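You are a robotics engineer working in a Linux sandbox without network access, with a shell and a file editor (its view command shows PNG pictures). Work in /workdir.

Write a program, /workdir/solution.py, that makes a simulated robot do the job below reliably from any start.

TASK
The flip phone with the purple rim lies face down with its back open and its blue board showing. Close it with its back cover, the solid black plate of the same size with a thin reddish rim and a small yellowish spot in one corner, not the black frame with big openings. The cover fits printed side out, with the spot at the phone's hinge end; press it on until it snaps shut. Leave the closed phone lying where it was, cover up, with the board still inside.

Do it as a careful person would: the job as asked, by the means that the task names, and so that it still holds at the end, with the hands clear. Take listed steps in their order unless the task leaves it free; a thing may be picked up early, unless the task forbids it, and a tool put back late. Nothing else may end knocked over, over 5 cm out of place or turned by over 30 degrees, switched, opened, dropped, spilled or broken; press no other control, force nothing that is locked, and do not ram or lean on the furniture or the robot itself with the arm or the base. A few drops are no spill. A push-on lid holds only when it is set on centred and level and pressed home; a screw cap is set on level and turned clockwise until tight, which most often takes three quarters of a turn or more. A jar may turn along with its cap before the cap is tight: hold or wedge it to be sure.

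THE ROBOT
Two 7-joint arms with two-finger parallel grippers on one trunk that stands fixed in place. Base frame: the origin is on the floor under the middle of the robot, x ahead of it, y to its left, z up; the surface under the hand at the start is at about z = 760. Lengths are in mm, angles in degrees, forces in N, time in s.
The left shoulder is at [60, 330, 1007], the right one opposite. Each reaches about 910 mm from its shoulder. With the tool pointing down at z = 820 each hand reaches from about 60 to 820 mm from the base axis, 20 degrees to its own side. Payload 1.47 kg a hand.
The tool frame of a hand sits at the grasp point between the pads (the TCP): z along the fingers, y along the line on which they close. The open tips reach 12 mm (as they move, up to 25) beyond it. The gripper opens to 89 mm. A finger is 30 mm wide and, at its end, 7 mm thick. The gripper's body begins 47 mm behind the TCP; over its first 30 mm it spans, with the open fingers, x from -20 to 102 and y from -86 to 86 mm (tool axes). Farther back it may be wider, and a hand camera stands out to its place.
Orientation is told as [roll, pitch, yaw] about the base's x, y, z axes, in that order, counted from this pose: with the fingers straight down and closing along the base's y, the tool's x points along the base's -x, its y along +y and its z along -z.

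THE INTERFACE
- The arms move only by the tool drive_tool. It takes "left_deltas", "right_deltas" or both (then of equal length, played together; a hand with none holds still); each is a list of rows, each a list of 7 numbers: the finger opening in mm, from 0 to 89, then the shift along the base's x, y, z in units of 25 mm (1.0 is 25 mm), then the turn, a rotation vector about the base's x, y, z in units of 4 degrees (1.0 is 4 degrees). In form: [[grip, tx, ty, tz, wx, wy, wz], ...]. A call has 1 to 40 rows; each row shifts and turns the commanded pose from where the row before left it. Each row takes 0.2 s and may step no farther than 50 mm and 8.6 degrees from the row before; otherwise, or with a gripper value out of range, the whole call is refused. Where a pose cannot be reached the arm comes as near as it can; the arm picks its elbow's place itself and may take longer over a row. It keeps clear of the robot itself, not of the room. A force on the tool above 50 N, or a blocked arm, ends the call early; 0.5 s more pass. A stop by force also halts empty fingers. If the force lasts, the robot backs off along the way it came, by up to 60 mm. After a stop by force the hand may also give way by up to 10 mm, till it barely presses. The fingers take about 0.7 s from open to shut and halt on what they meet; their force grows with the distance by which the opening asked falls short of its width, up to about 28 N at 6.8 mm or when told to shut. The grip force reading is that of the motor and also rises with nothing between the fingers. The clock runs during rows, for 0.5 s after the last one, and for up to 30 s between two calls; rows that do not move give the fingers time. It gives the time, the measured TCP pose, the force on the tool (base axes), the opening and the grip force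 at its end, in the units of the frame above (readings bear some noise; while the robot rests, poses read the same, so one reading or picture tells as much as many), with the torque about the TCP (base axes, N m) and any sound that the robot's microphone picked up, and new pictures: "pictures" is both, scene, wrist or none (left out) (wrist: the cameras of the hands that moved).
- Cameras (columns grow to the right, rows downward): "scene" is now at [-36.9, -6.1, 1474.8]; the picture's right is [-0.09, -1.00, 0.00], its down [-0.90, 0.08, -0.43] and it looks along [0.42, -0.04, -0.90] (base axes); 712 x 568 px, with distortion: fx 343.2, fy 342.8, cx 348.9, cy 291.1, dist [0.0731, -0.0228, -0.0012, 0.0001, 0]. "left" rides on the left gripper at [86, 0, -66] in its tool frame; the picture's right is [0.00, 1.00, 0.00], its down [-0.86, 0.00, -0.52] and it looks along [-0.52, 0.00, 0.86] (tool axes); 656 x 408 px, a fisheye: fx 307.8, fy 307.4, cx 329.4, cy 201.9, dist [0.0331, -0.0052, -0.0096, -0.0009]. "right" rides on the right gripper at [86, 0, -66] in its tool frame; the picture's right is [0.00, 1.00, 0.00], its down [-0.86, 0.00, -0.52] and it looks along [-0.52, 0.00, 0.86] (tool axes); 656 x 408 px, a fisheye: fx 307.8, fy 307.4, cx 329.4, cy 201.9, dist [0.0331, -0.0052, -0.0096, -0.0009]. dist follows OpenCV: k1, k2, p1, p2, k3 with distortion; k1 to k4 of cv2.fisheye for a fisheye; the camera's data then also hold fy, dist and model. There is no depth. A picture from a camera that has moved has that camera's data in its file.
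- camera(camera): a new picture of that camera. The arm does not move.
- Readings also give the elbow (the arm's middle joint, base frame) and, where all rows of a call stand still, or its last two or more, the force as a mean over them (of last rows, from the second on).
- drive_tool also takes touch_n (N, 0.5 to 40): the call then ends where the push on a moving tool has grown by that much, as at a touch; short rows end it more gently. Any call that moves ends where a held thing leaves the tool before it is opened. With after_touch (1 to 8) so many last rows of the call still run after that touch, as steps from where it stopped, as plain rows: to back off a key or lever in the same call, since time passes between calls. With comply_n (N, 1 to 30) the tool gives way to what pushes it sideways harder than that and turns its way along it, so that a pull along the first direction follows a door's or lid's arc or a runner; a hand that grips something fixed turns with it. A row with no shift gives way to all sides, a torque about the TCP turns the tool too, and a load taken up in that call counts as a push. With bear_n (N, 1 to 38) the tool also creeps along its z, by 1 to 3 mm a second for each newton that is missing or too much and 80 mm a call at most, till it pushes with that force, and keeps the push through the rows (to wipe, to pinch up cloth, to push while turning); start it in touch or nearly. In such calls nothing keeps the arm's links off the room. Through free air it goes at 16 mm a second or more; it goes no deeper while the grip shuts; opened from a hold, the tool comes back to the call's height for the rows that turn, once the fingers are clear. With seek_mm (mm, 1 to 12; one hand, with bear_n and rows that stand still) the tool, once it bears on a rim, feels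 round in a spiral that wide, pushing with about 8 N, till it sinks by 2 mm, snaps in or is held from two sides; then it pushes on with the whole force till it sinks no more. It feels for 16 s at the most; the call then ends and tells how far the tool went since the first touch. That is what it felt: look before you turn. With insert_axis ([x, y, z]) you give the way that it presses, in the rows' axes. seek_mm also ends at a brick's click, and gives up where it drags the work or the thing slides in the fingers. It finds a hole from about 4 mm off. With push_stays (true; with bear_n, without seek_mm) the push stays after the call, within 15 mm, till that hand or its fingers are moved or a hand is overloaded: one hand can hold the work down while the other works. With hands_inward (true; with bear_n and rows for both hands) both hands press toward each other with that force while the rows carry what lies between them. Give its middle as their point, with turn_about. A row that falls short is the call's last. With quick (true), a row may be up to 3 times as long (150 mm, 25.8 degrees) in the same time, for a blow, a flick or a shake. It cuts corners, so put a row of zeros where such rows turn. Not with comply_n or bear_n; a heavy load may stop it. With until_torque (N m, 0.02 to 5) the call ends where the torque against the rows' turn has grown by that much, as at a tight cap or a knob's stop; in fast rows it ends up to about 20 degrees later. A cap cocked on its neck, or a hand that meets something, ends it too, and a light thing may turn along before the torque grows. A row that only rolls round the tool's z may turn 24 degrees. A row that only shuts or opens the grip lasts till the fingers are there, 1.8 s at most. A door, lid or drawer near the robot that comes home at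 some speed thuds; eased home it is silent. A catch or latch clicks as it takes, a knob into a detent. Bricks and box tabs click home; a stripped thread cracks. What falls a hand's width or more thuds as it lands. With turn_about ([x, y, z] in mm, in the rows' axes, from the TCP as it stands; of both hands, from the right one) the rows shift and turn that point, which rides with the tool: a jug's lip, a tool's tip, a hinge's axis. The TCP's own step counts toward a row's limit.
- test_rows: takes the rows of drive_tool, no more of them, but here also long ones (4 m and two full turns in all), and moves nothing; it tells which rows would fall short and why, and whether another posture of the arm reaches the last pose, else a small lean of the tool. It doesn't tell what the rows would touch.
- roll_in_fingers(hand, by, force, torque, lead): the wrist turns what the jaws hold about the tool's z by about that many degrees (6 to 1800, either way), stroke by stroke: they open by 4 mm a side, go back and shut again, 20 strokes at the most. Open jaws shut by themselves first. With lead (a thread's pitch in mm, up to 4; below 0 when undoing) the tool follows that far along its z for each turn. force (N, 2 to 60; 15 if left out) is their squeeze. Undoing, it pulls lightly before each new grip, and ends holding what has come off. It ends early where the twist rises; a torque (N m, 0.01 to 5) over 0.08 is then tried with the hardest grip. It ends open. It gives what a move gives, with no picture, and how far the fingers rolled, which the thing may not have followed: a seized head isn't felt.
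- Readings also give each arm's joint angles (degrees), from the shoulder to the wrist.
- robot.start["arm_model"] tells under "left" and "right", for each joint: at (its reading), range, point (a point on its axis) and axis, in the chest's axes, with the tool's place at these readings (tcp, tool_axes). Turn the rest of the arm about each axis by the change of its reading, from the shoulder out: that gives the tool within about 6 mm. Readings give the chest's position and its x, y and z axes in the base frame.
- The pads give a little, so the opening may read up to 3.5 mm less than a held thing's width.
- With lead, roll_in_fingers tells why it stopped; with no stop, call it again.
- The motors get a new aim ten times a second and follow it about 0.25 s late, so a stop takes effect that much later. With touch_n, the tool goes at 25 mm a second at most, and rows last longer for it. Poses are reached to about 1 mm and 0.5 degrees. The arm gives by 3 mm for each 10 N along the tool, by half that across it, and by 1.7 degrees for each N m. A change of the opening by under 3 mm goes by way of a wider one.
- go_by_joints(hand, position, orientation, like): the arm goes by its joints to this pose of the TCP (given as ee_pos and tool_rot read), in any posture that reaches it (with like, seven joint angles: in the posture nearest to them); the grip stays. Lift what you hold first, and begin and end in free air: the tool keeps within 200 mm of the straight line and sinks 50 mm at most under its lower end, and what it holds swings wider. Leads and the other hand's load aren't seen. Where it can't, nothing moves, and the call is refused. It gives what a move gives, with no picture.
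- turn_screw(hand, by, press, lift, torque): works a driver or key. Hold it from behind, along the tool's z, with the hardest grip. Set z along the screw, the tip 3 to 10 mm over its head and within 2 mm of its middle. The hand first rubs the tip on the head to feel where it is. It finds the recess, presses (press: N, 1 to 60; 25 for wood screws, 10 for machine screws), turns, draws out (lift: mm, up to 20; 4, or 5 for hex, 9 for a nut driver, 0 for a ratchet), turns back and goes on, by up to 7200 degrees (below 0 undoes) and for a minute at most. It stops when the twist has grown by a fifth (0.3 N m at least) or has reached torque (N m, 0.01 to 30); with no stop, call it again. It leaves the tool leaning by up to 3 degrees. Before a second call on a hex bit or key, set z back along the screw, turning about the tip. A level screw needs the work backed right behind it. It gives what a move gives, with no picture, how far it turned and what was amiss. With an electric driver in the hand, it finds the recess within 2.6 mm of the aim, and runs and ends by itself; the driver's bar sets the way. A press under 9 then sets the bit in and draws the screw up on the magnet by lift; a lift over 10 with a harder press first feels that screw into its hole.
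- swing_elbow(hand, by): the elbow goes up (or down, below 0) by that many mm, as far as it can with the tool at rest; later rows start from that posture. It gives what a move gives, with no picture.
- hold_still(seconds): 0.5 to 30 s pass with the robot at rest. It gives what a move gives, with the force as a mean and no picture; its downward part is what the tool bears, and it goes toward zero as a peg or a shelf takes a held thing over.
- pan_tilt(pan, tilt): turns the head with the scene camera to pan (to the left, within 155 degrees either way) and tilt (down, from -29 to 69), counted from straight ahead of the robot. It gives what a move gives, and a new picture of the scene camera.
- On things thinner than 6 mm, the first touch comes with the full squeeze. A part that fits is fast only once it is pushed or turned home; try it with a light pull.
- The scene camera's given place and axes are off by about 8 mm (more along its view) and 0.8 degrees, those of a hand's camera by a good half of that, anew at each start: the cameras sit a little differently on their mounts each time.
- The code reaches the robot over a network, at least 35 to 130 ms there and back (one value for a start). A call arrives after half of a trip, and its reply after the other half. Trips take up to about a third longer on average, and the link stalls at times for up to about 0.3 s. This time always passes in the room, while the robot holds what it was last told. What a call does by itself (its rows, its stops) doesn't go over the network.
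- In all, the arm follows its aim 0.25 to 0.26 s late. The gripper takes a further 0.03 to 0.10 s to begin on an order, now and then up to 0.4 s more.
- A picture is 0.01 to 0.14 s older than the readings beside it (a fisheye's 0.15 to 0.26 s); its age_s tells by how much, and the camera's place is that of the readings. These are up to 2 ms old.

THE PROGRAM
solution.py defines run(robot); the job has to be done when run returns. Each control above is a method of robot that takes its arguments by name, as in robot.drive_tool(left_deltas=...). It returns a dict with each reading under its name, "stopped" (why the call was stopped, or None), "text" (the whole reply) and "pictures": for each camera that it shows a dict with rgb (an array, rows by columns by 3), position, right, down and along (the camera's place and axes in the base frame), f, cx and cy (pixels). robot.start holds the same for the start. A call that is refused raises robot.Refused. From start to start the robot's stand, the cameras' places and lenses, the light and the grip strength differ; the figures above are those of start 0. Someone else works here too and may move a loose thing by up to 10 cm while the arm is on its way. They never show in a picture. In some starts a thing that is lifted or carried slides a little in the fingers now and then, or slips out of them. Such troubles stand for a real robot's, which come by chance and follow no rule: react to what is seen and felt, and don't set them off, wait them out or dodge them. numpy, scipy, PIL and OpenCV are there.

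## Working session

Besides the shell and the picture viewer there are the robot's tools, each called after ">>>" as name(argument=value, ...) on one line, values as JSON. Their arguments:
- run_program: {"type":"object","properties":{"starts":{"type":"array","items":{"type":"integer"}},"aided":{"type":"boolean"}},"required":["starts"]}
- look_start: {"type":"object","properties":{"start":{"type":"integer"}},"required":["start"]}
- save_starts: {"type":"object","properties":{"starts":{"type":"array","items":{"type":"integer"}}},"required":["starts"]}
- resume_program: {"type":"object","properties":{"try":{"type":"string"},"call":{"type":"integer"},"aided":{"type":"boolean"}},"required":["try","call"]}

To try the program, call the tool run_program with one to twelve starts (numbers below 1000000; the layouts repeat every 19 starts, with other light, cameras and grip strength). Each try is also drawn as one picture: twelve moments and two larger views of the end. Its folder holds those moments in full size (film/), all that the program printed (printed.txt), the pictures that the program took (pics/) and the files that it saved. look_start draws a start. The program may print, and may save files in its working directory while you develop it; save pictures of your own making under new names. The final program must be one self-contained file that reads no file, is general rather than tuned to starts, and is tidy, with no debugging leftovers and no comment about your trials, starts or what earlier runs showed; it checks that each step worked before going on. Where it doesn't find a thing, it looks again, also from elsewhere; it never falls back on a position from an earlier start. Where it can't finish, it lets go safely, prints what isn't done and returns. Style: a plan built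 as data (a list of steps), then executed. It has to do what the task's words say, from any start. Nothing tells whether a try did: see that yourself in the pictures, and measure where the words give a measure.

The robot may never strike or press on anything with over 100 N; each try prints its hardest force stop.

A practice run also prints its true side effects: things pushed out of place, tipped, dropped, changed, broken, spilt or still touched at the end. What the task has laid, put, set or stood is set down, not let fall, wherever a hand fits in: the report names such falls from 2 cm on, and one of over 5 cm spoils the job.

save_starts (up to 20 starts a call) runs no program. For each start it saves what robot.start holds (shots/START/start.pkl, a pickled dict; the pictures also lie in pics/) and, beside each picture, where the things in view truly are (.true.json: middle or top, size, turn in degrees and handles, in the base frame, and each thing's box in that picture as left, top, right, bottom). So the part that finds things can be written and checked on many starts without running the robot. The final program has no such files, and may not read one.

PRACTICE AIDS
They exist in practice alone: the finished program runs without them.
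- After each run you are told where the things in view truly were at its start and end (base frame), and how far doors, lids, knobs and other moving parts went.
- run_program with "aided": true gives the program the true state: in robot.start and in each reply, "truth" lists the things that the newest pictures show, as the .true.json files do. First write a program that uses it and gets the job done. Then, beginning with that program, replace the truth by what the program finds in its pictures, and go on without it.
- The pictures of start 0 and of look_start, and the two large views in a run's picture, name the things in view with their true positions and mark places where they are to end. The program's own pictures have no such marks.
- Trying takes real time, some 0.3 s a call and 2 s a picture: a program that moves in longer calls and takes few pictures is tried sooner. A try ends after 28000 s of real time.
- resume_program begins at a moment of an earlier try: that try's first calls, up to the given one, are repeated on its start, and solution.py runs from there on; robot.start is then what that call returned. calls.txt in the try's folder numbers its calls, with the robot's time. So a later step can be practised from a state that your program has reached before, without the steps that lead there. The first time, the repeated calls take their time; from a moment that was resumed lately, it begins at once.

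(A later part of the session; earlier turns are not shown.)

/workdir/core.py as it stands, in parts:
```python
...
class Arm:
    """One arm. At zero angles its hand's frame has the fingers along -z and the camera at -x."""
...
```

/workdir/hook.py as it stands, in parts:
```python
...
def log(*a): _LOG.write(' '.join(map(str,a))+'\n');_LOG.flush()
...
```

>>> run_program(starts=[24,25,26,27,28,29,30,31,32,33,34,35])

```text
start 24: the program ran to its end; ended at 81 s after 48 calls; force stops 0; side effects: none; picture: runs/021_start24/film.png
truly, at the start (base frame, mm): flip phone middle [380.0, 100.0, 773.0], turned 90.0 degrees; alcohol spray trigger middle [540.0, 370.0, 940.0], turned to -0.0 degrees (shut 0.0, open 20.0); phone back cover middle [380.0, -80.0, 761.0], turned 90.0 degrees; phone main board middle [380.0, 100.0, 774.0], turned 90.0 degrees; flip phone lid middle [380.0, 100.0, 763.0], turned to -0.0 degrees (shut 0.0, open 160.0); parts tray middle [535.0, 200.0, 768.0], turned 90.0 degrees; alcohol spray middle [540.0, 400.0, 872.0], turned 90.0 degrees; dead battery tin middle [535.0, 318.0, 777.0], turned 90.0 degrees; inverter carton middle [630.0, -329.0, 796.0], turned 105.0 degrees; screen guard pack middle [671.0, -272.0, 763.0], turned 100.0 degrees; navy round cell middle [707.0, -177.0, 769.0], turned 92.0 degrees; plastic jar middle [678.0, 12.0, 801.0], turned 86.0 degrees; tissue wisp middle [732.0, -153.0, 771.0]; loudspeaker middle [701.0, -54.0, 773.0], turned 90.0 degrees; small display frame middle [719.0, -110.0, 761.0], turned 102.0 degrees; folded bubble wrap middle [706.0, 214.0, 768.0], turned 73.0 degrees
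truly, at the end (base frame, mm): flip phone middle [380.0, 102.0, 773.0], turned 91.0 degrees; phone back cover middle [380.0, 102.0, 780.0], turned 91.0 degrees; phone main board middle [380.0, 102.0, 774.0], turned 91.0 degrees; flip phone lid middle [380.0, 102.0, 763.0], turned to -0.0 degrees (shut 0.0, open 160.0); parts tray middle [535.0, 200.0, 768.0], turned 90.0 degrees; alcohol spray trigger middle [540.0, 370.0, 940.0], turned to -0.0 degrees (shut 0.0, open 20.0); dead battery tin middle [535.0, 318.0, 777.0], turned 90.0 degrees; alcohol spray middle [540.0, 400.0, 872.0], turned 90.0 degrees; plastic jar middle [678.0, 12.0, 801.0], turned 86.0 degrees; radio board middle [708.0, 99.0, 761.0], turned 98.0 degrees; glue tube middle [725.0, 123.0, 782.0], turned 58.0 degrees; folded bubble wrap middle [706.0, 214.0, 768.0], turned 73.0 degrees; loudspeaker middle [701.0, -54.0, 773.0], turned 90.0 degrees; bright round cell middle [759.0, 164.0, 785.0], turned 70.0 degrees; card reader case lid middle [758.0, 175.0, 775.0], turned 117.0 degrees; card reader middle [758.0, 175.0, 765.0], turned 117.0 degrees
truly, parts that move: alcohol spray trigger turns from 0 (shut) to 20 (open) degrees: -0 at the start, -0 to -0 on the way, -0 at the end; flip phone lid turns from 0 (shut) to 160 (open) degrees: -0 at the start, -0 to -0 on the way, -0 at the end; battery spring pins slides from 0 (shut) to 3 (open) mm: -0 at the start, -0 to -0 on the way, -0 at the end; display spring pins slides from 0 (shut) to 1 (open) mm: -0 at the start, -0 to -0 on the way, -0 at the end
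The phone is shut.

start 25: the program ran to its end; ended at 79 s after 46 calls; force stops 0; side effects: none; picture: runs/021_start25/film.png
truly, at the start (base frame, mm): flip phone middle [430.0, 100.0, 773.0], turned 90.0 degrees; phone main board middle [430.0, 100.0, 774.0], turned 90.0 degrees; flip phone lid middle [430.0, 100.0, 763.0], turned to -0.0 degrees (shut 0.0, open 160.0); alcohol spray trigger middle [590.0, 370.0, 940.0], turned to -0.0 degrees (shut 0.0, open 20.0); parts tray middle [585.0, 200.0, 768.0], turned 90.0 degrees; phone back cover middle [430.0, -80.0, 761.0], turned 90.0 degrees; dead battery tin middle [585.0, 318.0, 777.0], turned 90.0 degrees; alcohol spray middle [590.0, 400.0, 872.0], turned 90.0 degrees; plastic jar middle [728.0, 12.0, 801.0], turned 86.0 degrees; inverter carton middle [680.0, -329.0, 796.0], turned 105.0 degrees; glue tube middle [775.0, 123.0, 782.0], turned 58.0 degrees; folded bubble wrap middle [756.0, 214.0, 768.0], turned 73.0 degrees; radio board middle [758.0, 99.0, 761.0], turned 98.0 degrees; loudspeaker middle [751.0, -54.0, 773.0], turned 90.0 degrees; navy round cell middle [757.0, -177.0, 769.0], turned 92.0 degrees; screen guard pack middle [721.0, -272.0, 763.0], turned 100.0 degrees
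truly, at the end (base frame, mm): flip phone middle [430.0, 99.0, 773.0], turned 90.0 degrees; phone back cover middle [430.0, 99.0, 780.0], turned 90.0 degrees; phone main board middle [430.0, 99.0, 774.0], turned 90.0 degrees; flip phone lid middle [430.0, 99.0, 763.0], turned to -0.0 degrees (shut 0.0, open 160.0); parts tray middle [585.0, 200.0, 768.0], turned 90.0 degrees; alcohol spray trigger middle [590.0, 370.0, 940.0], turned to -0.0 degrees (shut 0.0, open 20.0); dead battery tin middle [585.0, 318.0, 777.0], turned 90.0 degrees; plastic jar middle [728.0, 12.0, 801.0], turned 86.0 degrees; alcohol spray middle [590.0, 400.0, 872.0], turned 90.0 degrees; radio board middle [758.0, 99.0, 761.0], turned 98.0 degrees; glue tube middle [775.0, 123.0, 782.0], turned 58.0 degrees; folded bubble wrap middle [756.0, 214.0, 768.0], turned 73.0 degrees; loudspeaker middle [751.0, -54.0, 773.0], turned 90.0 degrees; bright round cell middle [809.0, 164.0, 785.0], turned 70.0 degrees; card reader case lid middle [808.0, 175.0, 775.0], turned 117.0 degrees; card reader middle [808.0, 175.0, 765.0], turned 117.0 degrees
truly, parts that move: flip phone lid turns from 0 (shut) to 160 (open) degrees: -0 at the start, -0 to 0.1 on the way, -0 at the end; alcohol spray trigger turns from 0 (shut) to 20 (open) degrees: -0 at the start, -0 to -0 on the way, -0 at the end; battery spring pins slides from 0 (shut) to 3 (open) mm: -0 at the start, -0 to -0 on the way, -0 at the end; display spring pins slides from 0 (shut) to 1 (open) mm: -0 at the start, -0 to -0 on the way, -0 at the end
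The phone is shut.

start 26: the program ran to its end; ended at 81 s after 48 calls; force stops 0; side effects: none; picture: runs/021_start26/film.png
truly, at the start (base frame, mm): flip phone middle [380.0, 50.0, 773.0], turned 90.0 degrees; alcohol spray trigger middle [540.0, 320.0, 940.0], turned to -0.0 degrees (shut 0.0, open 20.0); phone back cover middle [380.0, -130.0, 761.0], turned 90.0 degrees; alcohol spray middle [540.0, 350.0, 872.0], turned 90.0 degrees; parts tray middle [535.0, 150.0, 768.0], turned 90.0 degrees; phone main board middle [380.0, 50.0, 774.0], turned 90.0 degrees; dead battery tin middle [535.0, 268.0, 777.0], turned 90.0 degrees; flip phone lid middle [380.0, 50.0, 763.0], turned to -0.0 degrees (shut 0.0, open 160.0); inverter carton middle [630.0, -379.0, 796.0], turned 105.0 degrees; screen guard pack middle [671.0, -322.0, 763.0], turned 100.0 degrees; folded bubble wrap middle [706.0, 164.0, 768.0], turned 73.0 degrees; plastic jar middle [678.0, -38.0, 801.0], turned 86.0 degrees; navy round cell middle [707.0, -227.0, 769.0], turned 92.0 degrees; glue tube middle [725.0, 73.0, 782.0], turned 58.0 degrees; loudspeaker middle [701.0, -104.0, 773.0], turned 90.0 degrees; radio board middle [708.0, 49.0, 761.0], turned 98.0 degrees
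truly, at the end (base frame, mm): flip phone middle [379.0, 51.0, 773.0], turned 90.0 degrees; phone back cover middle [379.0, 51.0, 780.0], turned 91.0 degrees; phone main board middle [379.0, 51.0, 774.0], turned 90.0 degrees; flip phone lid middle [379.0, 51.0, 763.0], turned to -0.0 degrees (shut 0.0, open 160.0); parts tray middle [535.0, 150.0, 768.0], turned 90.0 degrees; alcohol spray trigger middle [540.0, 320.0, 940.0], turned to -0.0 degrees (shut 0.0, open 20.0); dead battery tin middle [535.0, 268.0, 777.0], turned 90.0 degrees; alcohol spray middle [540.0, 350.0, 872.0], turned 90.0 degrees; plastic jar middle [678.0, -38.0, 801.0], turned 86.0 degrees; radio board middle [708.0, 49.0, 761.0], turned 98.0 degrees; glue tube middle [725.0, 73.0, 782.0], turned 58.0 degrees; folded bubble wrap middle [706.0, 164.0, 768.0], turned 73.0 degrees; loudspeaker middle [701.0, -104.0, 773.0], turned 90.0 degrees; bright round cell middle [759.0, 114.0, 785.0], turned 70.0 degrees; card reader case lid middle [758.0, 125.0, 775.0], turned 117.0 degrees; card reader middle [758.0, 125.0, 765.0], turned 117.0 degrees
truly, parts that move: alcohol spray trigger turns from 0 (shut) to 20 (open) degrees: -0 at the start, -0 to -0 on the way, -0 at the end; flip phone lid turns from 0 (shut) to 160 (open) degrees: -0 at the start, -0 to -0 on the way, -0 at the end; battery spring pins slides from 0 (shut) to 3 (open) mm: -0 at the start, -0 to -0 on the way, -0 at the end; display spring pins slides from 0 (shut) to 1 (open) mm: -0 at the start, -0 to -0 on the way, -0 at the end
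The phone is shut.

start 27: the program ran to its end; ended at 86 s after 52 calls; force stops 0; side effects: none; picture: runs/021_start27/film.png
truly, at the start (base frame, mm): flip phone middle [380.0, 100.0, 773.0], turned 90.0 degrees; alcohol spray trigger middle [540.0, 369.0, 940.0], turned to -0.0 degrees (shut 0.0, open 20.0); parts tray middle [535.0, 200.0, 768.0], turned 90.0 degrees; phone main board middle [380.0, 100.0, 774.0], turned 90.0 degrees; battery spring pins middle [370.0, 92.0, 775.0], slid to -0.0 (shut 0.0, open 3.0); flip phone lid middle [380.0, 100.0, 763.0], turned to -0.0 degrees (shut 0.0, open 160.0); dead battery tin middle [535.0, 318.0, 777.0], turned 90.0 degrees; display spring pins middle [338.0, 100.0, 771.0], slid to -0.0 (shut 0.0, open 1.0); inverter carton middle [630.0, -329.0, 796.0], turned 105.0 degrees; alcohol spray middle [540.0, 400.0, 872.0], turned 90.0 degrees; phone back cover middle [380.0, -80.0, 761.0], turned 90.0 degrees; screen guard pack middle [671.0, -272.0, 763.0], turned 100.0 degrees; plastic jar middle [678.0, 12.0, 801.0], turned 86.0 degrees; folded bubble wrap middle [706.0, 214.0, 768.0], turned 73.0 degrees; glue tube middle [726.0, 123.0, 782.0], turned 58.0 degrees; navy round cell middle [707.0, -177.0, 769.0], turned 92.0 degrees
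truly, at the end (base frame, mm): flip phone middle [380.0, 95.0, 773.0], turned 89.0 degrees; phone back cover middle [380.0, 95.0, 780.0], turned 89.0 degrees; battery spring pins middle [370.0, 87.0, 775.0], slid to -0.0 (shut 0.0, open 3.0); phone main board middle [380.0, 95.0, 774.0], turned 89.0 degrees; display spring pins middle [338.0, 96.0, 771.0], slid to -0.0 (shut 0.0, open 1.0); flip phone lid middle [380.0, 95.0, 763.0], turned to -0.0 degrees (shut 0.0, open 160.0); parts tray middle [535.0, 200.0, 768.0], turned 90.0 degrees; alcohol spray trigger middle [540.0, 369.0, 940.0], turned to -0.0 degrees (shut 0.0, open 20.0); dead battery tin middle [535.0, 318.0, 777.0], turned 90.0 degrees; alcohol spray middle [540.0, 400.0, 872.0], turned 90.0 degrees; plastic jar middle [678.0, 12.0, 801.0], turned 86.0 degrees; radio board middle [708.0, 99.0, 761.0], turned 98.0 degrees; glue tube middle [726.0, 123.0, 782.0], turned 58.0 degrees; folded bubble wrap middle [706.0, 214.0, 768.0], turned 73.0 degrees; loudspeaker middle [701.0, -54.0, 773.0], turned 90.0 degrees; bright round cell middle [759.0, 164.0, 785.0], turned 70.0 degrees
truly, parts that move: alcohol spray trigger turns from 0 (shut) to 20 (open) degrees: -0 at the start, -0 to -0 on the way, -0 at the end; battery spring pins slides from 0 (shut) to 3 (open) mm: -0 at the start, -0 to -0 on the way, -0 at the end; flip phone lid turns from 0 (shut) to 160 (open) degrees: -0 at the start, -0 to 0.2 on the way, -0 at the end; display spring pins slides from 0 (shut) to 1 (open) mm: -0 at the start, -0 to -0 on the way, -0 at the end
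The phone is shut.

start 28: the program ran to its end; ended at 82 s after 48 calls; force stops 0; side effects: none; picture: runs/021_start28/film.png
truly, at the start (base frame, mm): flip phone middle [430.0, 100.0, 773.0], turned 90.0 degrees; alcohol spray trigger middle [590.0, 370.0, 940.0], turned to -0.0 degrees (shut 0.0, open 20.0); phone back cover middle [430.0, -80.0, 761.0], turned 90.0 degrees; phone main board middle [430.0, 100.0, 774.0], turned 90.0 degrees; flip phone lid middle [430.0, 100.0, 763.0], turned to -0.0 degrees (shut 0.0, open 160.0); alcohol spray middle [590.0, 400.0, 872.0], turned 90.0 degrees; parts tray middle [585.0, 200.0, 768.0], turned 90.0 degrees; dead battery tin middle [585.0, 318.0, 777.0], turned 90.0 degrees; inverter carton middle [680.0, -329.0, 796.0], turned 105.0 degrees; plastic jar middle [728.0, 12.0, 801.0], turned 86.0 degrees; screen guard pack middle [721.0, -272.0, 763.0], turned 100.0 degrees; navy round cell middle [757.0, -177.0, 769.0], turned 92.0 degrees; loudspeaker middle [751.0, -54.0, 773.0], turned 90.0 degrees; small display frame middle [769.0, -110.0, 761.0], turned 102.0 degrees; tissue wisp middle [782.0, -153.0, 771.0]; tissue shred middle [794.0, -207.0, 771.0]
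truly, at the end (base frame, mm): flip phone middle [429.0, 100.0, 773.0], turned 90.0 degrees; phone back cover middle [429.0, 100.0, 780.0], turned 90.0 degrees; phone main board middle [429.0, 100.0, 774.0], turned 90.0 degrees; flip phone lid middle [429.0, 100.0, 763.0], turned to -0.0 degrees (shut 0.0, open 160.0); parts tray middle [585.0, 200.0, 768.0], turned 90.0 degrees; alcohol spray trigger middle [590.0, 370.0, 940.0], turned to -0.0 degrees (shut 0.0, open 20.0); dead battery tin middle [585.0, 318.0, 777.0], turned 90.0 degrees; plastic jar middle [728.0, 12.0, 801.0], turned 86.0 degrees; alcohol spray middle [590.0, 400.0, 872.0], turned 90.0 degrees; radio board middle [758.0, 99.0, 761.0], turned 98.0 degrees; glue tube middle [775.0, 123.0, 782.0], turned 58.0 degrees; folded bubble wrap middle [756.0, 214.0, 768.0], turned 73.0 degrees; loudspeaker middle [751.0, -54.0, 773.0], turned 90.0 degrees; bright round cell middle [809.0, 164.0, 785.0], turned 70.0 degrees; card reader case lid middle [808.0, 175.0, 775.0], turned 117.0 degrees; card reader middle [808.0, 175.0, 765.0], turned 117.0 degrees
truly, parts that move: alcohol spray trigger turns from 0 (shut) to 20 (open) degrees: -0 at the start, -0 to -0 on the way, -0 at the end; flip phone lid turns from 0 (shut) to 160 (open) degrees: -0 at the start, -0 to -0 on the way, -0 at the end; battery spring pins slides from 0 (shut) to 3 (open) mm: -0 at the start, -0 to -0 on the way, -0 at the end; display spring pins slides from 0 (shut) to 1 (open) mm: -0 at the start, -0 to -0 on the way, -0 at the end
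The phone is shut.

start 29: the program ran to its end; ended at 80 s after 45 calls; force stops 0; side effects: none; picture: runs/021_start29/film.png
truly, at the start (base frame, mm): flip phone middle [380.0, 50.0, 773.0], turned 90.0 degrees; alcohol spray trigger middle [540.0, 320.0, 940.0], turned to -0.0 degrees (shut 0.0, open 20.0); phone back cover middle [380.0, -130.0, 761.0], turned 90.0 degrees; phone main board middle [380.0, 50.0, 774.0], turned 90.0 degrees; battery spring pins middle [370.0, 42.0, 775.0], slid to -0.0 (shut 0.0, open 3.0); inverter carton middle [630.0, -379.0, 796.0], turned 105.0 degrees; parts tray middle [535.0, 150.0, 768.0], turned 90.0 degrees; flip phone lid middle [380.0, 50.0, 763.0], turned to -0.0 degrees (shut 0.0, open 160.0); display spring pins middle [338.0, 50.0, 771.0], slid to -0.0 (shut 0.0, open 1.0); dead battery tin middle [535.0, 268.0, 777.0], turned 90.0 degrees; screen guard pack middle [671.0, -322.0, 763.0], turned 100.0 degrees; alcohol spray middle [540.0, 350.0, 872.0], turned 90.0 degrees; navy round cell middle [707.0, -227.0, 769.0], turned 92.0 degrees; plastic jar middle [678.0, -38.0, 801.0], turned 86.0 degrees; tissue wisp middle [732.0, -203.0, 771.0]; loudspeaker middle [701.0, -104.0, 773.0], turned 90.0 degrees
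truly, at the end (base frame, mm): flip phone middle [380.0, 49.0, 773.0], turned 89.0 degrees; phone back cover middle [380.0, 49.0, 780.0], turned 89.0 degrees; phone main board middle [379.0, 49.0, 774.0], turned 89.0 degrees; flip phone lid middle [380.0, 49.0, 763.0], turned to -0.0 degrees (shut 0.0, open 160.0); parts tray middle [535.0, 150.0, 768.0], turned 90.0 degrees; alcohol spray trigger middle [540.0, 320.0, 940.0], turned to -0.0 degrees (shut 0.0, open 20.0); dead battery tin middle [535.0, 268.0, 777.0], turned 90.0 degrees; alcohol spray middle [540.0, 350.0, 872.0], turned 90.0 degrees; plastic jar middle [678.0, -38.0, 801.0], turned 86.0 degrees; radio board middle [708.0, 49.0, 761.0], turned 98.0 degrees; glue tube middle [725.0, 73.0, 782.0], turned 58.0 degrees; folded bubble wrap middle [706.0, 164.0, 768.0], turned 73.0 degrees; loudspeaker middle [701.0, -104.0, 773.0], turned 90.0 degrees; bright round cell middle [759.0, 114.0, 785.0], turned 70.0 degrees; card reader case lid middle [758.0, 125.0, 775.0], turned 117.0 degrees; card reader middle [758.0, 125.0, 765.0], turned 117.0 degrees
truly, parts that move: alcohol spray trigger turns from 0 (shut) to 20 (open) degrees: -0 at the start, -0 to -0 on the way, -0 at the end; battery spring pins slides from 0 (shut) to 3 (open) mm: -0 at the start, -0 to -0 on the way, -0 at the end; flip phone lid turns from 0 (shut) to 160 (open) degrees: -0 at the start, -0 to -0 on the way, -0 at the end; display spring pins slides from 0 (shut) to 1 (open) mm: -0 at the start, -0 to -0 on the way, -0 at the end
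The phone is shut.

start 30: the program ran to its end; ended at 85 s after 51 calls; force stops 0; side effects: none; picture: runs/021_start30/film.png
truly, at the start (base frame, mm): flip phone middle [380.0, 100.0, 773.0], turned 90.0 degrees; alcohol spray trigger middle [540.0, 369.0, 940.0], turned to -0.0 degrees (shut 0.0, open 20.0); phone main board middle [380.0, 100.0, 774.0], turned 90.0 degrees; battery spring pins middle [370.0, 92.0, 775.0], slid to -0.0 (shut 0.0, open 3.0); flip phone lid middle [380.0, 100.0, 763.0], turned to -0.0 degrees (shut 0.0, open 160.0); display spring pins middle [338.0, 100.0, 771.0], slid to -0.0 (shut 0.0, open 1.0); inverter carton middle [630.0, -329.0, 796.0], turned 105.0 degrees; parts tray middle [535.0, 200.0, 768.0], turned 90.0 degrees; phone back cover middle [380.0, -80.0, 761.0], turned 90.0 degrees; screen guard pack middle [671.0, -272.0, 763.0], turned 100.0 degrees; dead battery tin middle [535.0, 318.0, 777.0], turned 90.0 degrees; navy round cell middle [707.0, -177.0, 769.0], turned 92.0 degrees; alcohol spray middle [540.0, 400.0, 872.0], turned 90.0 degrees; tissue wisp middle [732.0, -154.0, 771.0]; tissue shred middle [744.0, -208.0, 771.0]; small display frame middle [719.0, -110.0, 761.0], turned 102.0 degrees
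truly, at the end (base frame, mm): flip phone middle [380.0, 96.0, 773.0], turned 88.0 degrees; phone back cover middle [380.0, 96.0, 780.0], turned 88.0 degrees; phone main board middle [380.0, 96.0, 774.0], turned 88.0 degrees; flip phone lid middle [380.0, 96.0, 763.0], turned to -0.0 degrees (shut 0.0, open 160.0); parts tray middle [535.0, 200.0, 768.0], turned 90.0 degrees; alcohol spray trigger middle [540.0, 369.0, 940.0], turned to -0.0 degrees (shut 0.0, open 20.0); dead battery tin middle [535.0, 318.0, 777.0], turned 90.0 degrees; alcohol spray middle [540.0, 400.0, 872.0], turned 90.0 degrees; plastic jar middle [678.0, 12.0, 801.0], turned 86.0 degrees; radio board middle [708.0, 99.0, 761.0], turned 98.0 degrees; glue tube middle [726.0, 123.0, 782.0], turned 58.0 degrees; folded bubble wrap middle [706.0, 214.0, 768.0], turned 73.0 degrees; loudspeaker middle [701.0, -54.0, 773.0], turned 90.0 degrees; bright round cell middle [759.0, 164.0, 785.0], turned 70.0 degrees; card reader case lid middle [758.0, 175.0, 775.0], turned 117.0 degrees; card reader middle [758.0, 175.0, 765.0], turned 117.0 degrees
truly, parts that move: alcohol spray trigger turns from 0 (shut) to 20 (open) degrees: -0 at the start, -0 to -0 on the way, -0 at the end; battery spring pins slides from 0 (shut) to 3 (open) mm: -0 at the start, -0 to -0 on the way, -0 at the end; flip phone lid turns from 0 (shut) to 160 (open) degrees: -0 at the start, -0 to -0 on the way, -0 at the end; display spring pins slides from 0 (shut) to 1 (open) mm: -0 at the start, -0 to -0 on the way, -0 at the end
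The phone is shut.

start 31: the program ran to its end; ended at 86 s after 49 calls; force stops 0; side effects: none; picture: runs/021_start31/film.png
truly, at the start (base frame, mm): flip phone middle [430.0, 100.0, 773.0], turned 90.0 degrees; alcohol spray trigger middle [590.0, 370.0, 940.0], turned to -0.0 degrees (shut 0.0, open 20.0); phone main board middle [430.0, 100.0, 774.0], turned 90.0 degrees; phone back cover middle [430.0, -80.0, 761.0], turned 90.0 degrees; flip phone lid middle [430.0, 100.0, 763.0], turned to -0.0 degrees (shut 0.0, open 160.0); parts tray middle [585.0, 200.0, 768.0], turned 90.0 degrees; alcohol spray middle [590.0, 400.0, 872.0], turned 90.0 degrees; dead battery tin middle [585.0, 318.0, 777.0], turned 90.0 degrees; inverter carton middle [680.0, -329.0, 796.0], turned 105.0 degrees; plastic jar middle [728.0, 12.0, 801.0], turned 86.0 degrees; screen guard pack middle [721.0, -272.0, 763.0], turned 100.0 degrees; navy round cell middle [757.0, -177.0, 769.0], turned 92.0 degrees; loudspeaker middle [751.0, -54.0, 773.0], turned 90.0 degrees; folded bubble wrap middle [756.0, 214.0, 768.0], turned 73.0 degrees; small display frame middle [769.0, -110.0, 761.0], turned 102.0 degrees; tissue wisp middle [782.0, -153.0, 771.0]
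truly, at the end (base frame, mm): flip phone middle [431.0, 99.0, 773.0], turned 90.0 degrees; phone back cover middle [431.0, 99.0, 780.0], turned 90.0 degrees; phone main board middle [430.0, 99.0, 774.0], turned 90.0 degrees; flip phone lid middle [431.0, 99.0, 763.0], turned to -0.0 degrees (shut 0.0, open 160.0); parts tray middle [585.0, 200.0, 768.0], turned 90.0 degrees; alcohol spray trigger middle [590.0, 370.0, 940.0], turned to -0.0 degrees (shut 0.0, open 20.0); dead battery tin middle [585.0, 318.0, 777.0], turned 90.0 degrees; plastic jar middle [728.0, 12.0, 801.0], turned 86.0 degrees; alcohol spray middle [590.0, 400.0, 872.0], turned 90.0 degrees; radio board middle [758.0, 99.0, 761.0], turned 98.0 degrees; glue tube middle [775.0, 123.0, 782.0], turned 58.0 degrees; folded bubble wrap middle [756.0, 214.0, 768.0], turned 73.0 degrees; loudspeaker middle [751.0, -54.0, 773.0], turned 90.0 degrees; bright round cell middle [809.0, 164.0, 785.0], turned 70.0 degrees; card reader case lid middle [808.0, 175.0, 775.0], turned 117.0 degrees; card reader middle [808.0, 175.0, 765.0], turned 117.0 degrees
truly, parts that move: alcohol spray trigger turns from 0 (shut) to 20 (open) degrees: -0 at the start, -0 to -0 on the way, -0 at the end; flip phone lid turns from 0 (shut) to 160 (open) degrees: -0 at the start, -0 to 0.3 on the way, -0 at the end; battery spring pins slides from 0 (shut) to 3 (open) mm: -0 at the start, -0 to -0 on the way, -0 at the end; display spring pins slides from 0 (shut) to 1 (open) mm: -0 at the start, -0 to -0 on the way, -0 at the end
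The phone is shut.

start 32: the program ran to its end; ended at 119 s after 72 calls; force stops 0; side effects: none; picture: runs/021_start32/film.png
truly, at the start (base frame, mm): flip phone middle [380.0, 50.0, 773.0], turned 90.0 degrees; phone main board middle [380.0, 50.0, 774.0], turned 90.0 degrees; flip phone lid middle [380.0, 50.0, 763.0], turned to -0.0 degrees (shut 0.0, open 160.0); parts tray middle [535.0, 150.0, 768.0], turned 90.0 degrees; display spring pins middle [338.0, 50.0, 771.0], slid to -0.0 (shut 0.0, open 1.0); alcohol spray trigger middle [540.0, 320.0, 940.0], turned to -0.0 degrees (shut 0.0, open 20.0); phone back cover middle [380.0, -130.0, 761.0], turned 90.0 degrees; dead battery tin middle [535.0, 268.0, 777.0], turned 90.0 degrees; alcohol spray middle [540.0, 350.0, 872.0], turned 90.0 degrees; plastic jar middle [678.0, -38.0, 801.0], turned 86.0 degrees; glue tube middle [725.0, 73.0, 782.0], turned 58.0 degrees; folded bubble wrap middle [706.0, 164.0, 768.0], turned 73.0 degrees; radio board middle [708.0, 49.0, 761.0], turned 98.0 degrees; inverter carton middle [630.0, -379.0, 796.0], turned 105.0 degrees; bright round cell middle [759.0, 114.0, 785.0], turned 70.0 degrees; card reader case lid middle [758.0, 125.0, 775.0], turned 117.0 degrees
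truly, at the end (base frame, mm): flip phone middle [380.0, 50.0, 773.0], turned 89.0 degrees; phone back cover middle [380.0, 50.0, 780.0], turned 89.0 degrees; phone main board middle [380.0, 50.0, 774.0], turned 89.0 degrees; display spring pins middle [338.0, 50.0, 771.0], slid to -0.0 (shut 0.0, open 1.0); flip phone lid middle [380.0, 50.0, 763.0], turned to -0.0 degrees (shut 0.0, open 160.0); parts tray middle [535.0, 150.0, 768.0], turned 90.0 degrees; alcohol spray trigger middle [540.0, 320.0, 940.0], turned to -0.0 degrees (shut 0.0, open 20.0); dead battery tin middle [535.0, 268.0, 777.0], turned 90.0 degrees; alcohol spray middle [540.0, 350.0, 872.0], turned 90.0 degrees; plastic jar middle [678.0, -38.0, 801.0], turned 86.0 degrees; radio board middle [708.0, 49.0, 761.0], turned 98.0 degrees; glue tube middle [725.0, 73.0, 782.0], turned 58.0 degrees; folded bubble wrap middle [706.0, 164.0, 768.0], turned 73.0 degrees; loudspeaker middle [701.0, -104.0, 773.0], turned 90.0 degrees; bright round cell middle [759.0, 114.0, 785.0], turned 70.0 degrees; card reader case lid middle [758.0, 125.0, 775.0], turned 117.0 degrees
truly, parts that move: flip phone lid turns from 0 (shut) to 160 (open) degrees: -0 at the start, -0 to 0.4 on the way, -0 at the end; display spring pins slides from 0 (shut) to 1 (open) mm: -0 at the start, -0 to -0 on the way, -0 at the end; alcohol spray trigger turns from 0 (shut) to 20 (open) degrees: -0 at the start, -0 to -0 on the way, -0 at the end; battery spring pins slides from 0 (shut) to 3 (open) mm: -0 at the start, -0 to -0 on the way, -0 at the end
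Could not carry the cover to the phone: the cover slipped out of the fingers.
The phone is shut.

start 33: the program ran to its end; ended at 80 s after 47 calls; force stops 0; side effects: none; picture: runs/021_start33/film.png
truly, at the start (base frame, mm): flip phone middle [380.0, 100.0, 773.0], turned 90.0 degrees; alcohol spray trigger middle [540.0, 370.0, 940.0], turned to -0.0 degrees (shut 0.0, open 20.0); alcohol spray middle [540.0, 400.0, 872.0], turned 90.0 degrees; phone main board middle [380.0, 100.0, 774.0], turned 90.0 degrees; flip phone lid middle [380.0, 100.0, 763.0], turned to -0.0 degrees (shut 0.0, open 160.0); parts tray middle [535.0, 200.0, 768.0], turned 90.0 degrees; phone back cover middle [380.0, -80.0, 761.0], turned 90.0 degrees; dead battery tin middle [535.0, 318.0, 777.0], turned 90.0 degrees; inverter carton middle [630.0, -329.0, 796.0], turned 105.0 degrees; screen guard pack middle [671.0, -272.0, 763.0], turned 100.0 degrees; navy round cell middle [707.0, -177.0, 769.0], turned 92.0 degrees; folded bubble wrap middle [706.0, 214.0, 768.0], turned 73.0 degrees; plastic jar middle [678.0, 12.0, 801.0], turned 86.0 degrees; glue tube middle [725.0, 123.0, 782.0], turned 58.0 degrees; tissue wisp middle [732.0, -153.0, 771.0]; loudspeaker middle [701.0, -54.0, 773.0], turned 90.0 degrees
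truly, at the end (base frame, mm): flip phone middle [379.0, 98.0, 773.0], turned 90.0 degrees; phone back cover middle [379.0, 98.0, 780.0], turned 90.0 degrees; phone main board middle [379.0, 98.0, 774.0], turned 90.0 degrees; flip phone lid middle [379.0, 98.0, 763.0], turned to -0.0 degrees (shut 0.0, open 160.0); parts tray middle [535.0, 200.0, 768.0], turned 90.0 degrees; alcohol spray trigger middle [540.0, 370.0, 940.0], turned to -0.0 degrees (shut 0.0, open 20.0); dead battery tin middle [535.0, 318.0, 777.0], turned 90.0 degrees; alcohol spray middle [540.0, 400.0, 872.0], turned 90.0 degrees; plastic jar middle [678.0, 12.0, 801.0], turned 86.0 degrees; radio board middle [708.0, 99.0, 761.0], turned 98.0 degrees; glue tube middle [725.0, 123.0, 782.0], turned 58.0 degrees; folded bubble wrap middle [706.0, 214.0, 768.0], turned 73.0 degrees; loudspeaker middle [701.0, -54.0, 773.0], turned 90.0 degrees; bright round cell middle [759.0, 164.0, 785.0], turned 70.0 degrees; card reader case lid middle [758.0, 175.0, 775.0], turned 117.0 degrees; card reader middle [758.0, 175.0, 765.0], turned 117.0 degrees
truly, parts that move: alcohol spray trigger turns from 0 (shut) to 20 (open) degrees: -0 at the start, -0 to -0 on the way, -0 at the end; flip phone lid turns from 0 (shut) to 160 (open) degrees: -0 at the start, -0 to -0 on the way, -0 at the end; battery spring pins slides from 0 (shut) to 3 (open) mm: -0 at the start, -0 to -0 on the way, -0 at the end; display spring pins slides from 0 (shut) to 1 (open) mm: -0 at the start, -0 to -0 on the way, -0 at the end
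The phone is shut.

start 34: the program ran to its end; ended at 88 s after 53 calls; force stops 0; side effects: none; picture: runs/021_start34/film.png
truly, at the start (base frame, mm): flip phone middle [380.0, 50.0, 773.0], turned 90.0 degrees; alcohol spray trigger middle [540.0, 320.0, 940.0], turned to -0.0 degrees (shut 0.0, open 20.0); phone back cover middle [380.0, -130.0, 761.0], turned 90.0 degrees; phone main board middle [380.0, 50.0, 774.0], turned 90.0 degrees; parts tray middle [535.0, 150.0, 768.0], turned 90.0 degrees; flip phone lid middle [380.0, 50.0, 763.0], turned to -0.0 degrees (shut 0.0, open 160.0); dead battery tin middle [535.0, 268.0, 777.0], turned 90.0 degrees; alcohol spray middle [540.0, 350.0, 872.0], turned 90.0 degrees; plastic jar middle [678.0, -38.0, 801.0], turned 86.0 degrees; inverter carton middle [630.0, -379.0, 796.0], turned 105.0 degrees; folded bubble wrap middle [706.0, 164.0, 768.0], turned 73.0 degrees; glue tube middle [725.0, 73.0, 782.0], turned 58.0 degrees; radio board middle [708.0, 49.0, 761.0], turned 98.0 degrees; screen guard pack middle [671.0, -322.0, 763.0], turned 100.0 degrees; navy round cell middle [707.0, -227.0, 769.0], turned 92.0 degrees; loudspeaker middle [701.0, -104.0, 773.0], turned 90.0 degrees
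truly, at the end (base frame, mm): flip phone middle [379.0, 52.0, 773.0], turned 91.0 degrees; phone back cover middle [379.0, 52.0, 780.0], turned 90.0 degrees; phone main board middle [379.0, 52.0, 774.0], turned 91.0 degrees; flip phone lid middle [379.0, 52.0, 763.0], turned to -0.0 degrees (shut 0.0, open 160.0); parts tray middle [535.0, 150.0, 768.0], turned 90.0 degrees; alcohol spray trigger middle [540.0, 320.0, 940.0], turned to -0.0 degrees (shut 0.0, open 20.0); dead battery tin middle [535.0, 268.0, 777.0], turned 90.0 degrees; alcohol spray middle [540.0, 350.0, 872.0], turned 90.0 degrees; plastic jar middle [678.0, -38.0, 801.0], turned 86.0 degrees; radio board middle [708.0, 49.0, 761.0], turned 98.0 degrees; glue tube middle [725.0, 73.0, 782.0], turned 58.0 degrees; folded bubble wrap middle [706.0, 164.0, 768.0], turned 73.0 degrees; loudspeaker middle [701.0, -104.0, 773.0], turned 90.0 degrees; bright round cell middle [759.0, 114.0, 785.0], turned 70.0 degrees; card reader case lid middle [758.0, 125.0, 775.0], turned 117.0 degrees; card reader middle [758.0, 125.0, 765.0], turned 117.0 degrees
truly, parts that move: alcohol spray trigger turns from 0 (shut) to 20 (open) degrees: -0 at the start, -0 to -0 on the way, -0 at the end; flip phone lid turns from 0 (shut) to 160 (open) degrees: -0 at the start, -0 to -0 on the way, -0 at the end; battery spring pins slides from 0 (shut) to 3 (open) mm: -0 at the start, -0 to -0 on the way, -0 at the end; display spring pins slides from 0 (shut) to 1 (open) mm: -0 at the start, -0 to -0 on the way, -0 at the end
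The phone is shut.

start 35: the program ran to its end; ended at 83 s after 50 calls; force stops 0; side effects: none; picture: runs/021_start35/film.png
truly, at the start (base frame, mm): flip phone middle [380.0, 100.0, 773.0], turned 90.0 degrees; alcohol spray trigger middle [540.0, 369.0, 940.0], turned to -0.0 degrees (shut 0.0, open 20.0); phone main board middle [380.0, 100.0, 774.0], turned 90.0 degrees; flip phone lid middle [380.0, 100.0, 763.0], turned to -0.0 degrees (shut 0.0, open 160.0); parts tray middle [535.0, 200.0, 768.0], turned 90.0 degrees; phone back cover middle [380.0, -80.0, 761.0], turned 90.0 degrees; dead battery tin middle [535.0, 318.0, 777.0], turned 90.0 degrees; alcohol spray middle [540.0, 400.0, 872.0], turned 90.0 degrees; plastic jar middle [678.0, 12.0, 801.0], turned 86.0 degrees; glue tube middle [726.0, 123.0, 782.0], turned 58.0 degrees; folded bubble wrap middle [706.0, 214.0, 768.0], turned 73.0 degrees; inverter carton middle [630.0, -329.0, 796.0], turned 105.0 degrees; radio board middle [708.0, 99.0, 761.0], turned 98.0 degrees; navy round cell middle [707.0, -177.0, 769.0], turned 92.0 degrees; loudspeaker middle [701.0, -54.0, 773.0], turned 90.0 degrees; screen guard pack middle [671.0, -272.0, 763.0], turned 100.0 degrees
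truly, at the end (base frame, mm): flip phone middle [379.0, 97.0, 773.0], turned 89.0 degrees; phone back cover middle [379.0, 97.0, 780.0], turned 89.0 degrees; phone main board middle [378.0, 97.0, 774.0], turned 89.0 degrees; flip phone lid middle [379.0, 97.0, 763.0], turned to -0.0 degrees (shut 0.0, open 160.0); parts tray middle [535.0, 200.0, 768.0], turned 90.0 degrees; alcohol spray trigger middle [540.0, 369.0, 940.0], turned to -0.0 degrees (shut 0.0, open 20.0); dead battery tin middle [535.0, 318.0, 777.0], turned 90.0 degrees; alcohol spray middle [540.0, 400.0, 872.0], turned 90.0 degrees; plastic jar middle [678.0, 12.0, 801.0], turned 86.0 degrees; radio board middle [708.0, 99.0, 761.0], turned 98.0 degrees; glue tube middle [726.0, 123.0, 782.0], turned 58.0 degrees; folded bubble wrap middle [706.0, 214.0, 768.0], turned 73.0 degrees; loudspeaker middle [701.0, -54.0, 773.0], turned 90.0 degrees; bright round cell middle [759.0, 164.0, 785.0], turned 70.0 degrees; card reader case lid middle [758.0, 175.0, 775.0], turned 117.0 degrees; card reader middle [758.0, 175.0, 765.0], turned 117.0 degrees
truly, parts that move: alcohol spray trigger turns from 0 (shut) to 20 (open) degrees: -0 at the start, -0 to -0 on the way, -0 at the end; flip phone lid turns from 0 (shut) to 160 (open) degrees: -0 at the start, -0 to -0 on the way, -0 at the end; battery spring pins slides from 0 (shut) to 3 (open) mm: -0 at the start, -0 to -0 on the way, -0 at the end; display spring pins slides from 0 (shut) to 1 (open) mm: -0 at the start, -0 to -0 on the way, -0 at the end
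The phone is shut.
```

```bash
cd /workdir && tail -22 runs/021_start27/calls.txt | cut -c1-260; ls runs/021_start27 runs/021_start27/pics | head -40
```

```text
31 59.1 s drive_tool
32 61.1 s drive_tool
33 62.5 s drive_tool
34 63.2 s drive_tool
35 64.4 s drive_tool
36 65.2 s drive_tool
37 66.4 s drive_tool
38 67.2 s drive_tool
39 69.2 s drive_tool
40 70.6 s drive_tool
41 71.5 s drive_tool
42 72.9 s drive_tool
43 73.9 s drive_tool
44 75.3 s drive_tool
45 76.2 s drive_tool
46 77.6 s drive_tool
47 79.0 s drive_tool
48 80.8 s drive_tool
49 82.3 s drive_tool
50 83.5 s drive_tool
51 84.3 s drive_tool
52 86.4 s drive_tool
runs/021_start27:
calls.txt
film
film.png
pics
printed.txt
solution.py

runs/021_start27/pics:
000_left.json
000_left.png
000_right.json
000_right.png
000_scene.json
000_scene.png
008_right.json
008_right.png
010_right.json
010_right.png
013_right.json
013_right.png
016_right.json
016_right.png
018_right.json
018_right.png
021_right.json
021_right.png
025_right.json
025_right.png
033_right.json
033_right.png
040_right.json
040_right.png
044_right.json
044_right.png
046_right.json
046_right.png
048_right.json
048_right.png
064_right.json
```

View /workdir/runs/021_start27/film.png

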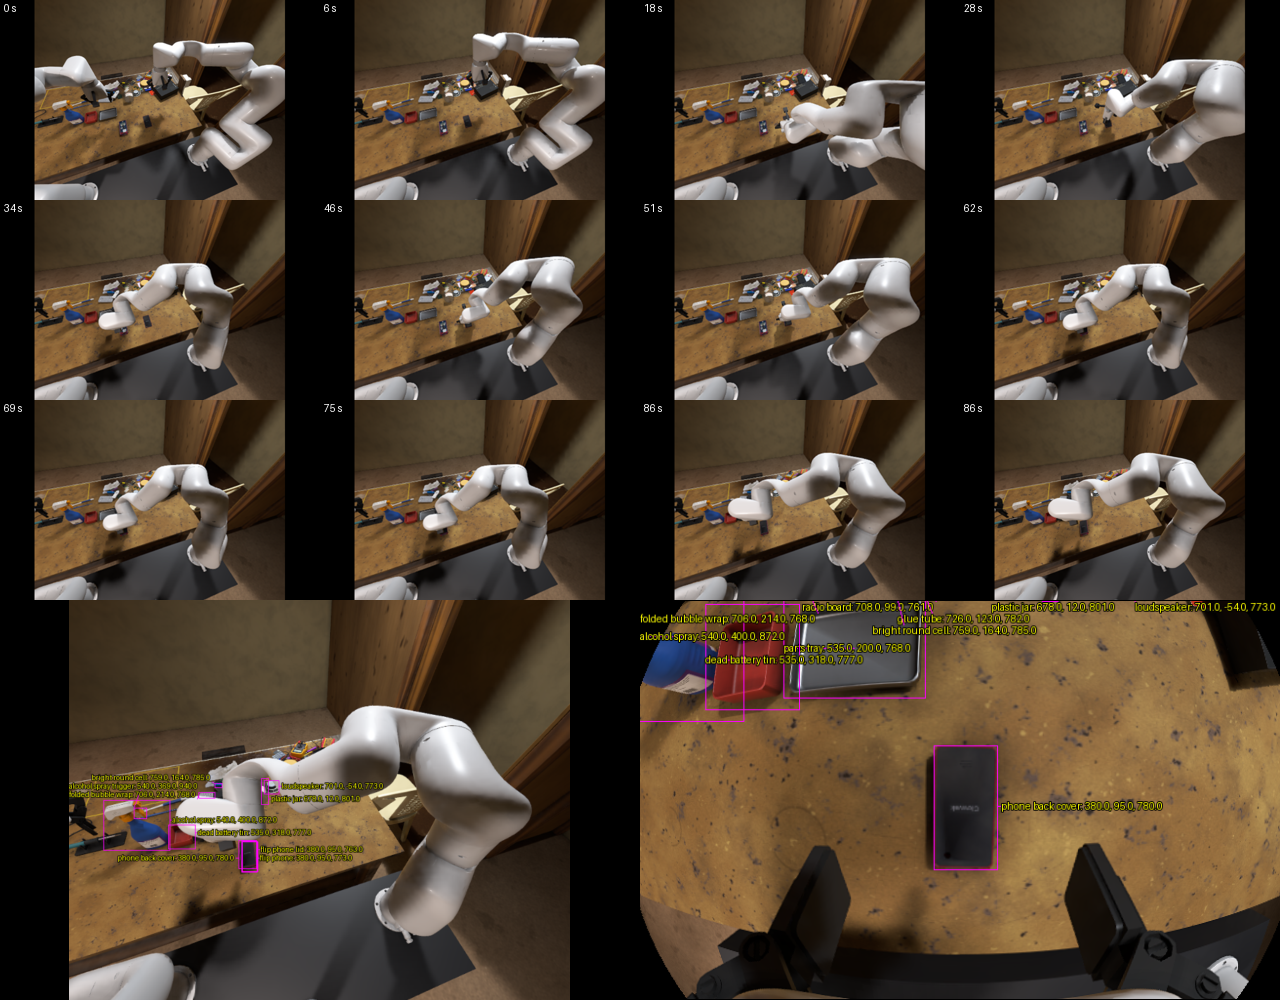

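```bash
cd /workdir && cat > trace.py <<'E'
_drv=Arm.drive
def _d(self,steps,**o):
    on=_STEP[0] in('press','let_go','thumb')
    if on: o['pictures']='wrist'
    try: return _drv(self,steps,**o)
    finally:
        if on:
            r=self.reply;c=_T.get('phone back cover')
            log('   CALL',_STEP[0],'g',self.grip,'dz %.1f'%sum(s[0][2] for s in steps),'hand',self.pose[:3,3],'F',r.get('right_mean force',r['right_contact_force']),'w',r['right_width'],r['right_finger_force'],'snap',self.snapped,c['centre'],c['yaw'],c['tilt'])
Arm.drive=_d
E
cat core.py hook.py trace.py > solution.py
```

```text
(no output)
```

>>> run_program(starts=[27,30], aided=true)

```text
start 27: the program ran to its end; ended at 82 s after 47 calls; force stops 0; side effects: none; picture: runs/022_start27/film.png
truly, at the start (base frame, mm): flip phone middle [380.0, 100.0, 773.0], turned 90.0 degrees; alcohol spray trigger middle [540.0, 369.0, 940.0], turned to -0.0 degrees (shut 0.0, open 20.0); parts tray middle [535.0, 200.0, 768.0], turned 90.0 degrees; phone main board middle [380.0, 100.0, 774.0], turned 90.0 degrees; battery spring pins middle [370.0, 92.0, 775.0], slid to -0.0 (shut 0.0, open 3.0); flip phone lid middle [380.0, 100.0, 763.0], turned to -0.0 degrees (shut 0.0, open 160.0); dead battery tin middle [535.0, 318.0, 777.0], turned 90.0 degrees; display spring pins middle [338.0, 100.0, 771.0], slid to -0.0 (shut 0.0, open 1.0); inverter carton middle [630.0, -329.0, 796.0], turned 105.0 degrees; alcohol spray middle [540.0, 400.0, 872.0], turned 90.0 degrees; phone back cover middle [380.0, -80.0, 761.0], turned 90.0 degrees; screen guard pack middle [671.0, -272.0, 763.0], turned 100.0 degrees; plastic jar middle [678.0, 12.0, 801.0], turned 86.0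 degrees; folded bubble wrap middle [706.0, 214.0, 768.0], turned 73.0 degrees; glue tube middle [726.0, 123.0, 782.0], turned 58.0 degrees; navy round cell middle [707.0, -177.0, 769.0], turned 92.0 degrees
truly, at the end (base frame, mm): flip phone middle [378.0, 102.0, 773.0], turned 90.0 degrees; phone back cover middle [378.0, 102.0, 780.0], turned 91.0 degrees; battery spring pins middle [368.0, 94.0, 775.0], slid to -0.0 (shut 0.0, open 3.0); phone main board middle [378.0, 102.0, 774.0], turned 90.0 degrees; display spring pins middle [336.0, 102.0, 771.0], slid to -0.0 (shut 0.0, open 1.0); flip phone lid middle [378.0, 102.0, 763.0], turned to -0.0 degrees (shut 0.0, open 160.0); parts tray middle [535.0, 200.0, 768.0], turned 90.0 degrees; alcohol spray trigger middle [540.0, 369.0, 940.0], turned to -0.0 degrees (shut 0.0, open 20.0); dead battery tin middle [535.0, 318.0, 777.0], turned 90.0 degrees; alcohol spray middle [540.0, 400.0, 872.0], turned 90.0 degrees; plastic jar middle [678.0, 12.0, 801.0], turned 86.0 degrees; radio board middle [708.0, 99.0, 761.0], turned 98.0 degrees; glue tube middle [726.0, 123.0, 782.0], turned 58.0 degrees; folded bubble wrap middle [706.0, 214.0, 768.0], turned 73.0 degrees; loudspeaker middle [701.0, -54.0, 773.0], turned 90.0 degrees; bright round cell middle [759.0, 164.0, 785.0], turned 70.0 degrees
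truly, parts that move: alcohol spray trigger turns from 0 (shut) to 20 (open) degrees: -0 at the start, -0 to -0 on the way, -0 at the end; battery spring pins slides from 0 (shut) to 3 (open) mm: -0 at the start, -0 to -0 on the way, -0 at the end; flip phone lid turns from 0 (shut) to 160 (open) degrees: -0 at the start, -0 to -0 on the way, -0 at the end; display spring pins slides from 0 (shut) to 1 (open) mm: -0 at the start, -0 to -0 on the way, -0 at the end
The phone is shut.

start 30: the program ran to its end; ended at 82 s after 48 calls; force stops 0; side effects: none; picture: runs/022_start30/film.png
truly, at the start (base frame, mm): flip phone middle [380.0, 100.0, 773.0], turned 90.0 degrees; alcohol spray trigger middle [540.0, 369.0, 940.0], turned to -0.0 degrees (shut 0.0, open 20.0); phone main board middle [380.0, 100.0, 774.0], turned 90.0 degrees; battery spring pins middle [370.0, 92.0, 775.0], slid to -0.0 (shut 0.0, open 3.0); flip phone lid middle [380.0, 100.0, 763.0], turned to -0.0 degrees (shut 0.0, open 160.0); display spring pins middle [338.0, 100.0, 771.0], slid to -0.0 (shut 0.0, open 1.0); inverter carton middle [630.0, -329.0, 796.0], turned 105.0 degrees; parts tray middle [535.0, 200.0, 768.0], turned 90.0 degrees; phone back cover middle [380.0, -80.0, 761.0], turned 90.0 degrees; screen guard pack middle [671.0, -272.0, 763.0], turned 100.0 degrees; dead battery tin middle [535.0, 318.0, 777.0], turned 90.0 degrees; navy round cell middle [707.0, -177.0, 769.0], turned 92.0 degrees; alcohol spray middle [540.0, 400.0, 872.0], turned 90.0 degrees; tissue wisp middle [732.0, -154.0, 771.0]; tissue shred middle [744.0, -208.0, 771.0]; small display frame middle [719.0, -110.0, 761.0], turned 102.0 degrees
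truly, at the end (base frame, mm): flip phone middle [380.0, 102.0, 773.0], turned 91.0 degrees; phone back cover middle [380.0, 102.0, 780.0], turned 90.0 degrees; phone main board middle [380.0, 102.0, 774.0], turned 91.0 degrees; flip phone lid middle [380.0, 102.0, 763.0], turned to -0.0 degrees (shut 0.0, open 160.0); parts tray middle [535.0, 200.0, 768.0], turned 90.0 degrees; alcohol spray trigger middle [540.0, 369.0, 940.0], turned to -0.0 degrees (shut 0.0, open 20.0); dead battery tin middle [535.0, 318.0, 777.0], turned 90.0 degrees; alcohol spray middle [540.0, 400.0, 872.0], turned 90.0 degrees; plastic jar middle [678.0, 12.0, 801.0], turned 86.0 degrees; radio board middle [708.0, 99.0, 761.0], turned 98.0 degrees; glue tube middle [726.0, 123.0, 782.0], turned 58.0 degrees; folded bubble wrap middle [706.0, 214.0, 768.0], turned 73.0 degrees; loudspeaker middle [701.0, -54.0, 773.0], turned 90.0 degrees; bright round cell middle [759.0, 164.0, 785.0], turned 70.0 degrees; card reader case lid middle [758.0, 175.0, 775.0], turned 117.0 degrees; card reader middle [758.0, 175.0, 765.0], turned 117.0 degrees
truly, parts that move: alcohol spray trigger turns from 0 (shut) to 20 (open) degrees: -0 at the start, -0 to -0 on the way, -0 at the end; battery spring pins slides from 0 (shut) to 3 (open) mm: -0 at the start, -0 to -0 on the way, -0 at the end; flip phone lid turns from 0 (shut) to 160 (open) degrees: -0 at the start, -0 to -0 on the way, -0 at the end; display spring pins slides from 0 (shut) to 1 (open) mm: -0 at the start, -0 to -0 on the way, -0 at the end
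The phone is shut.
```

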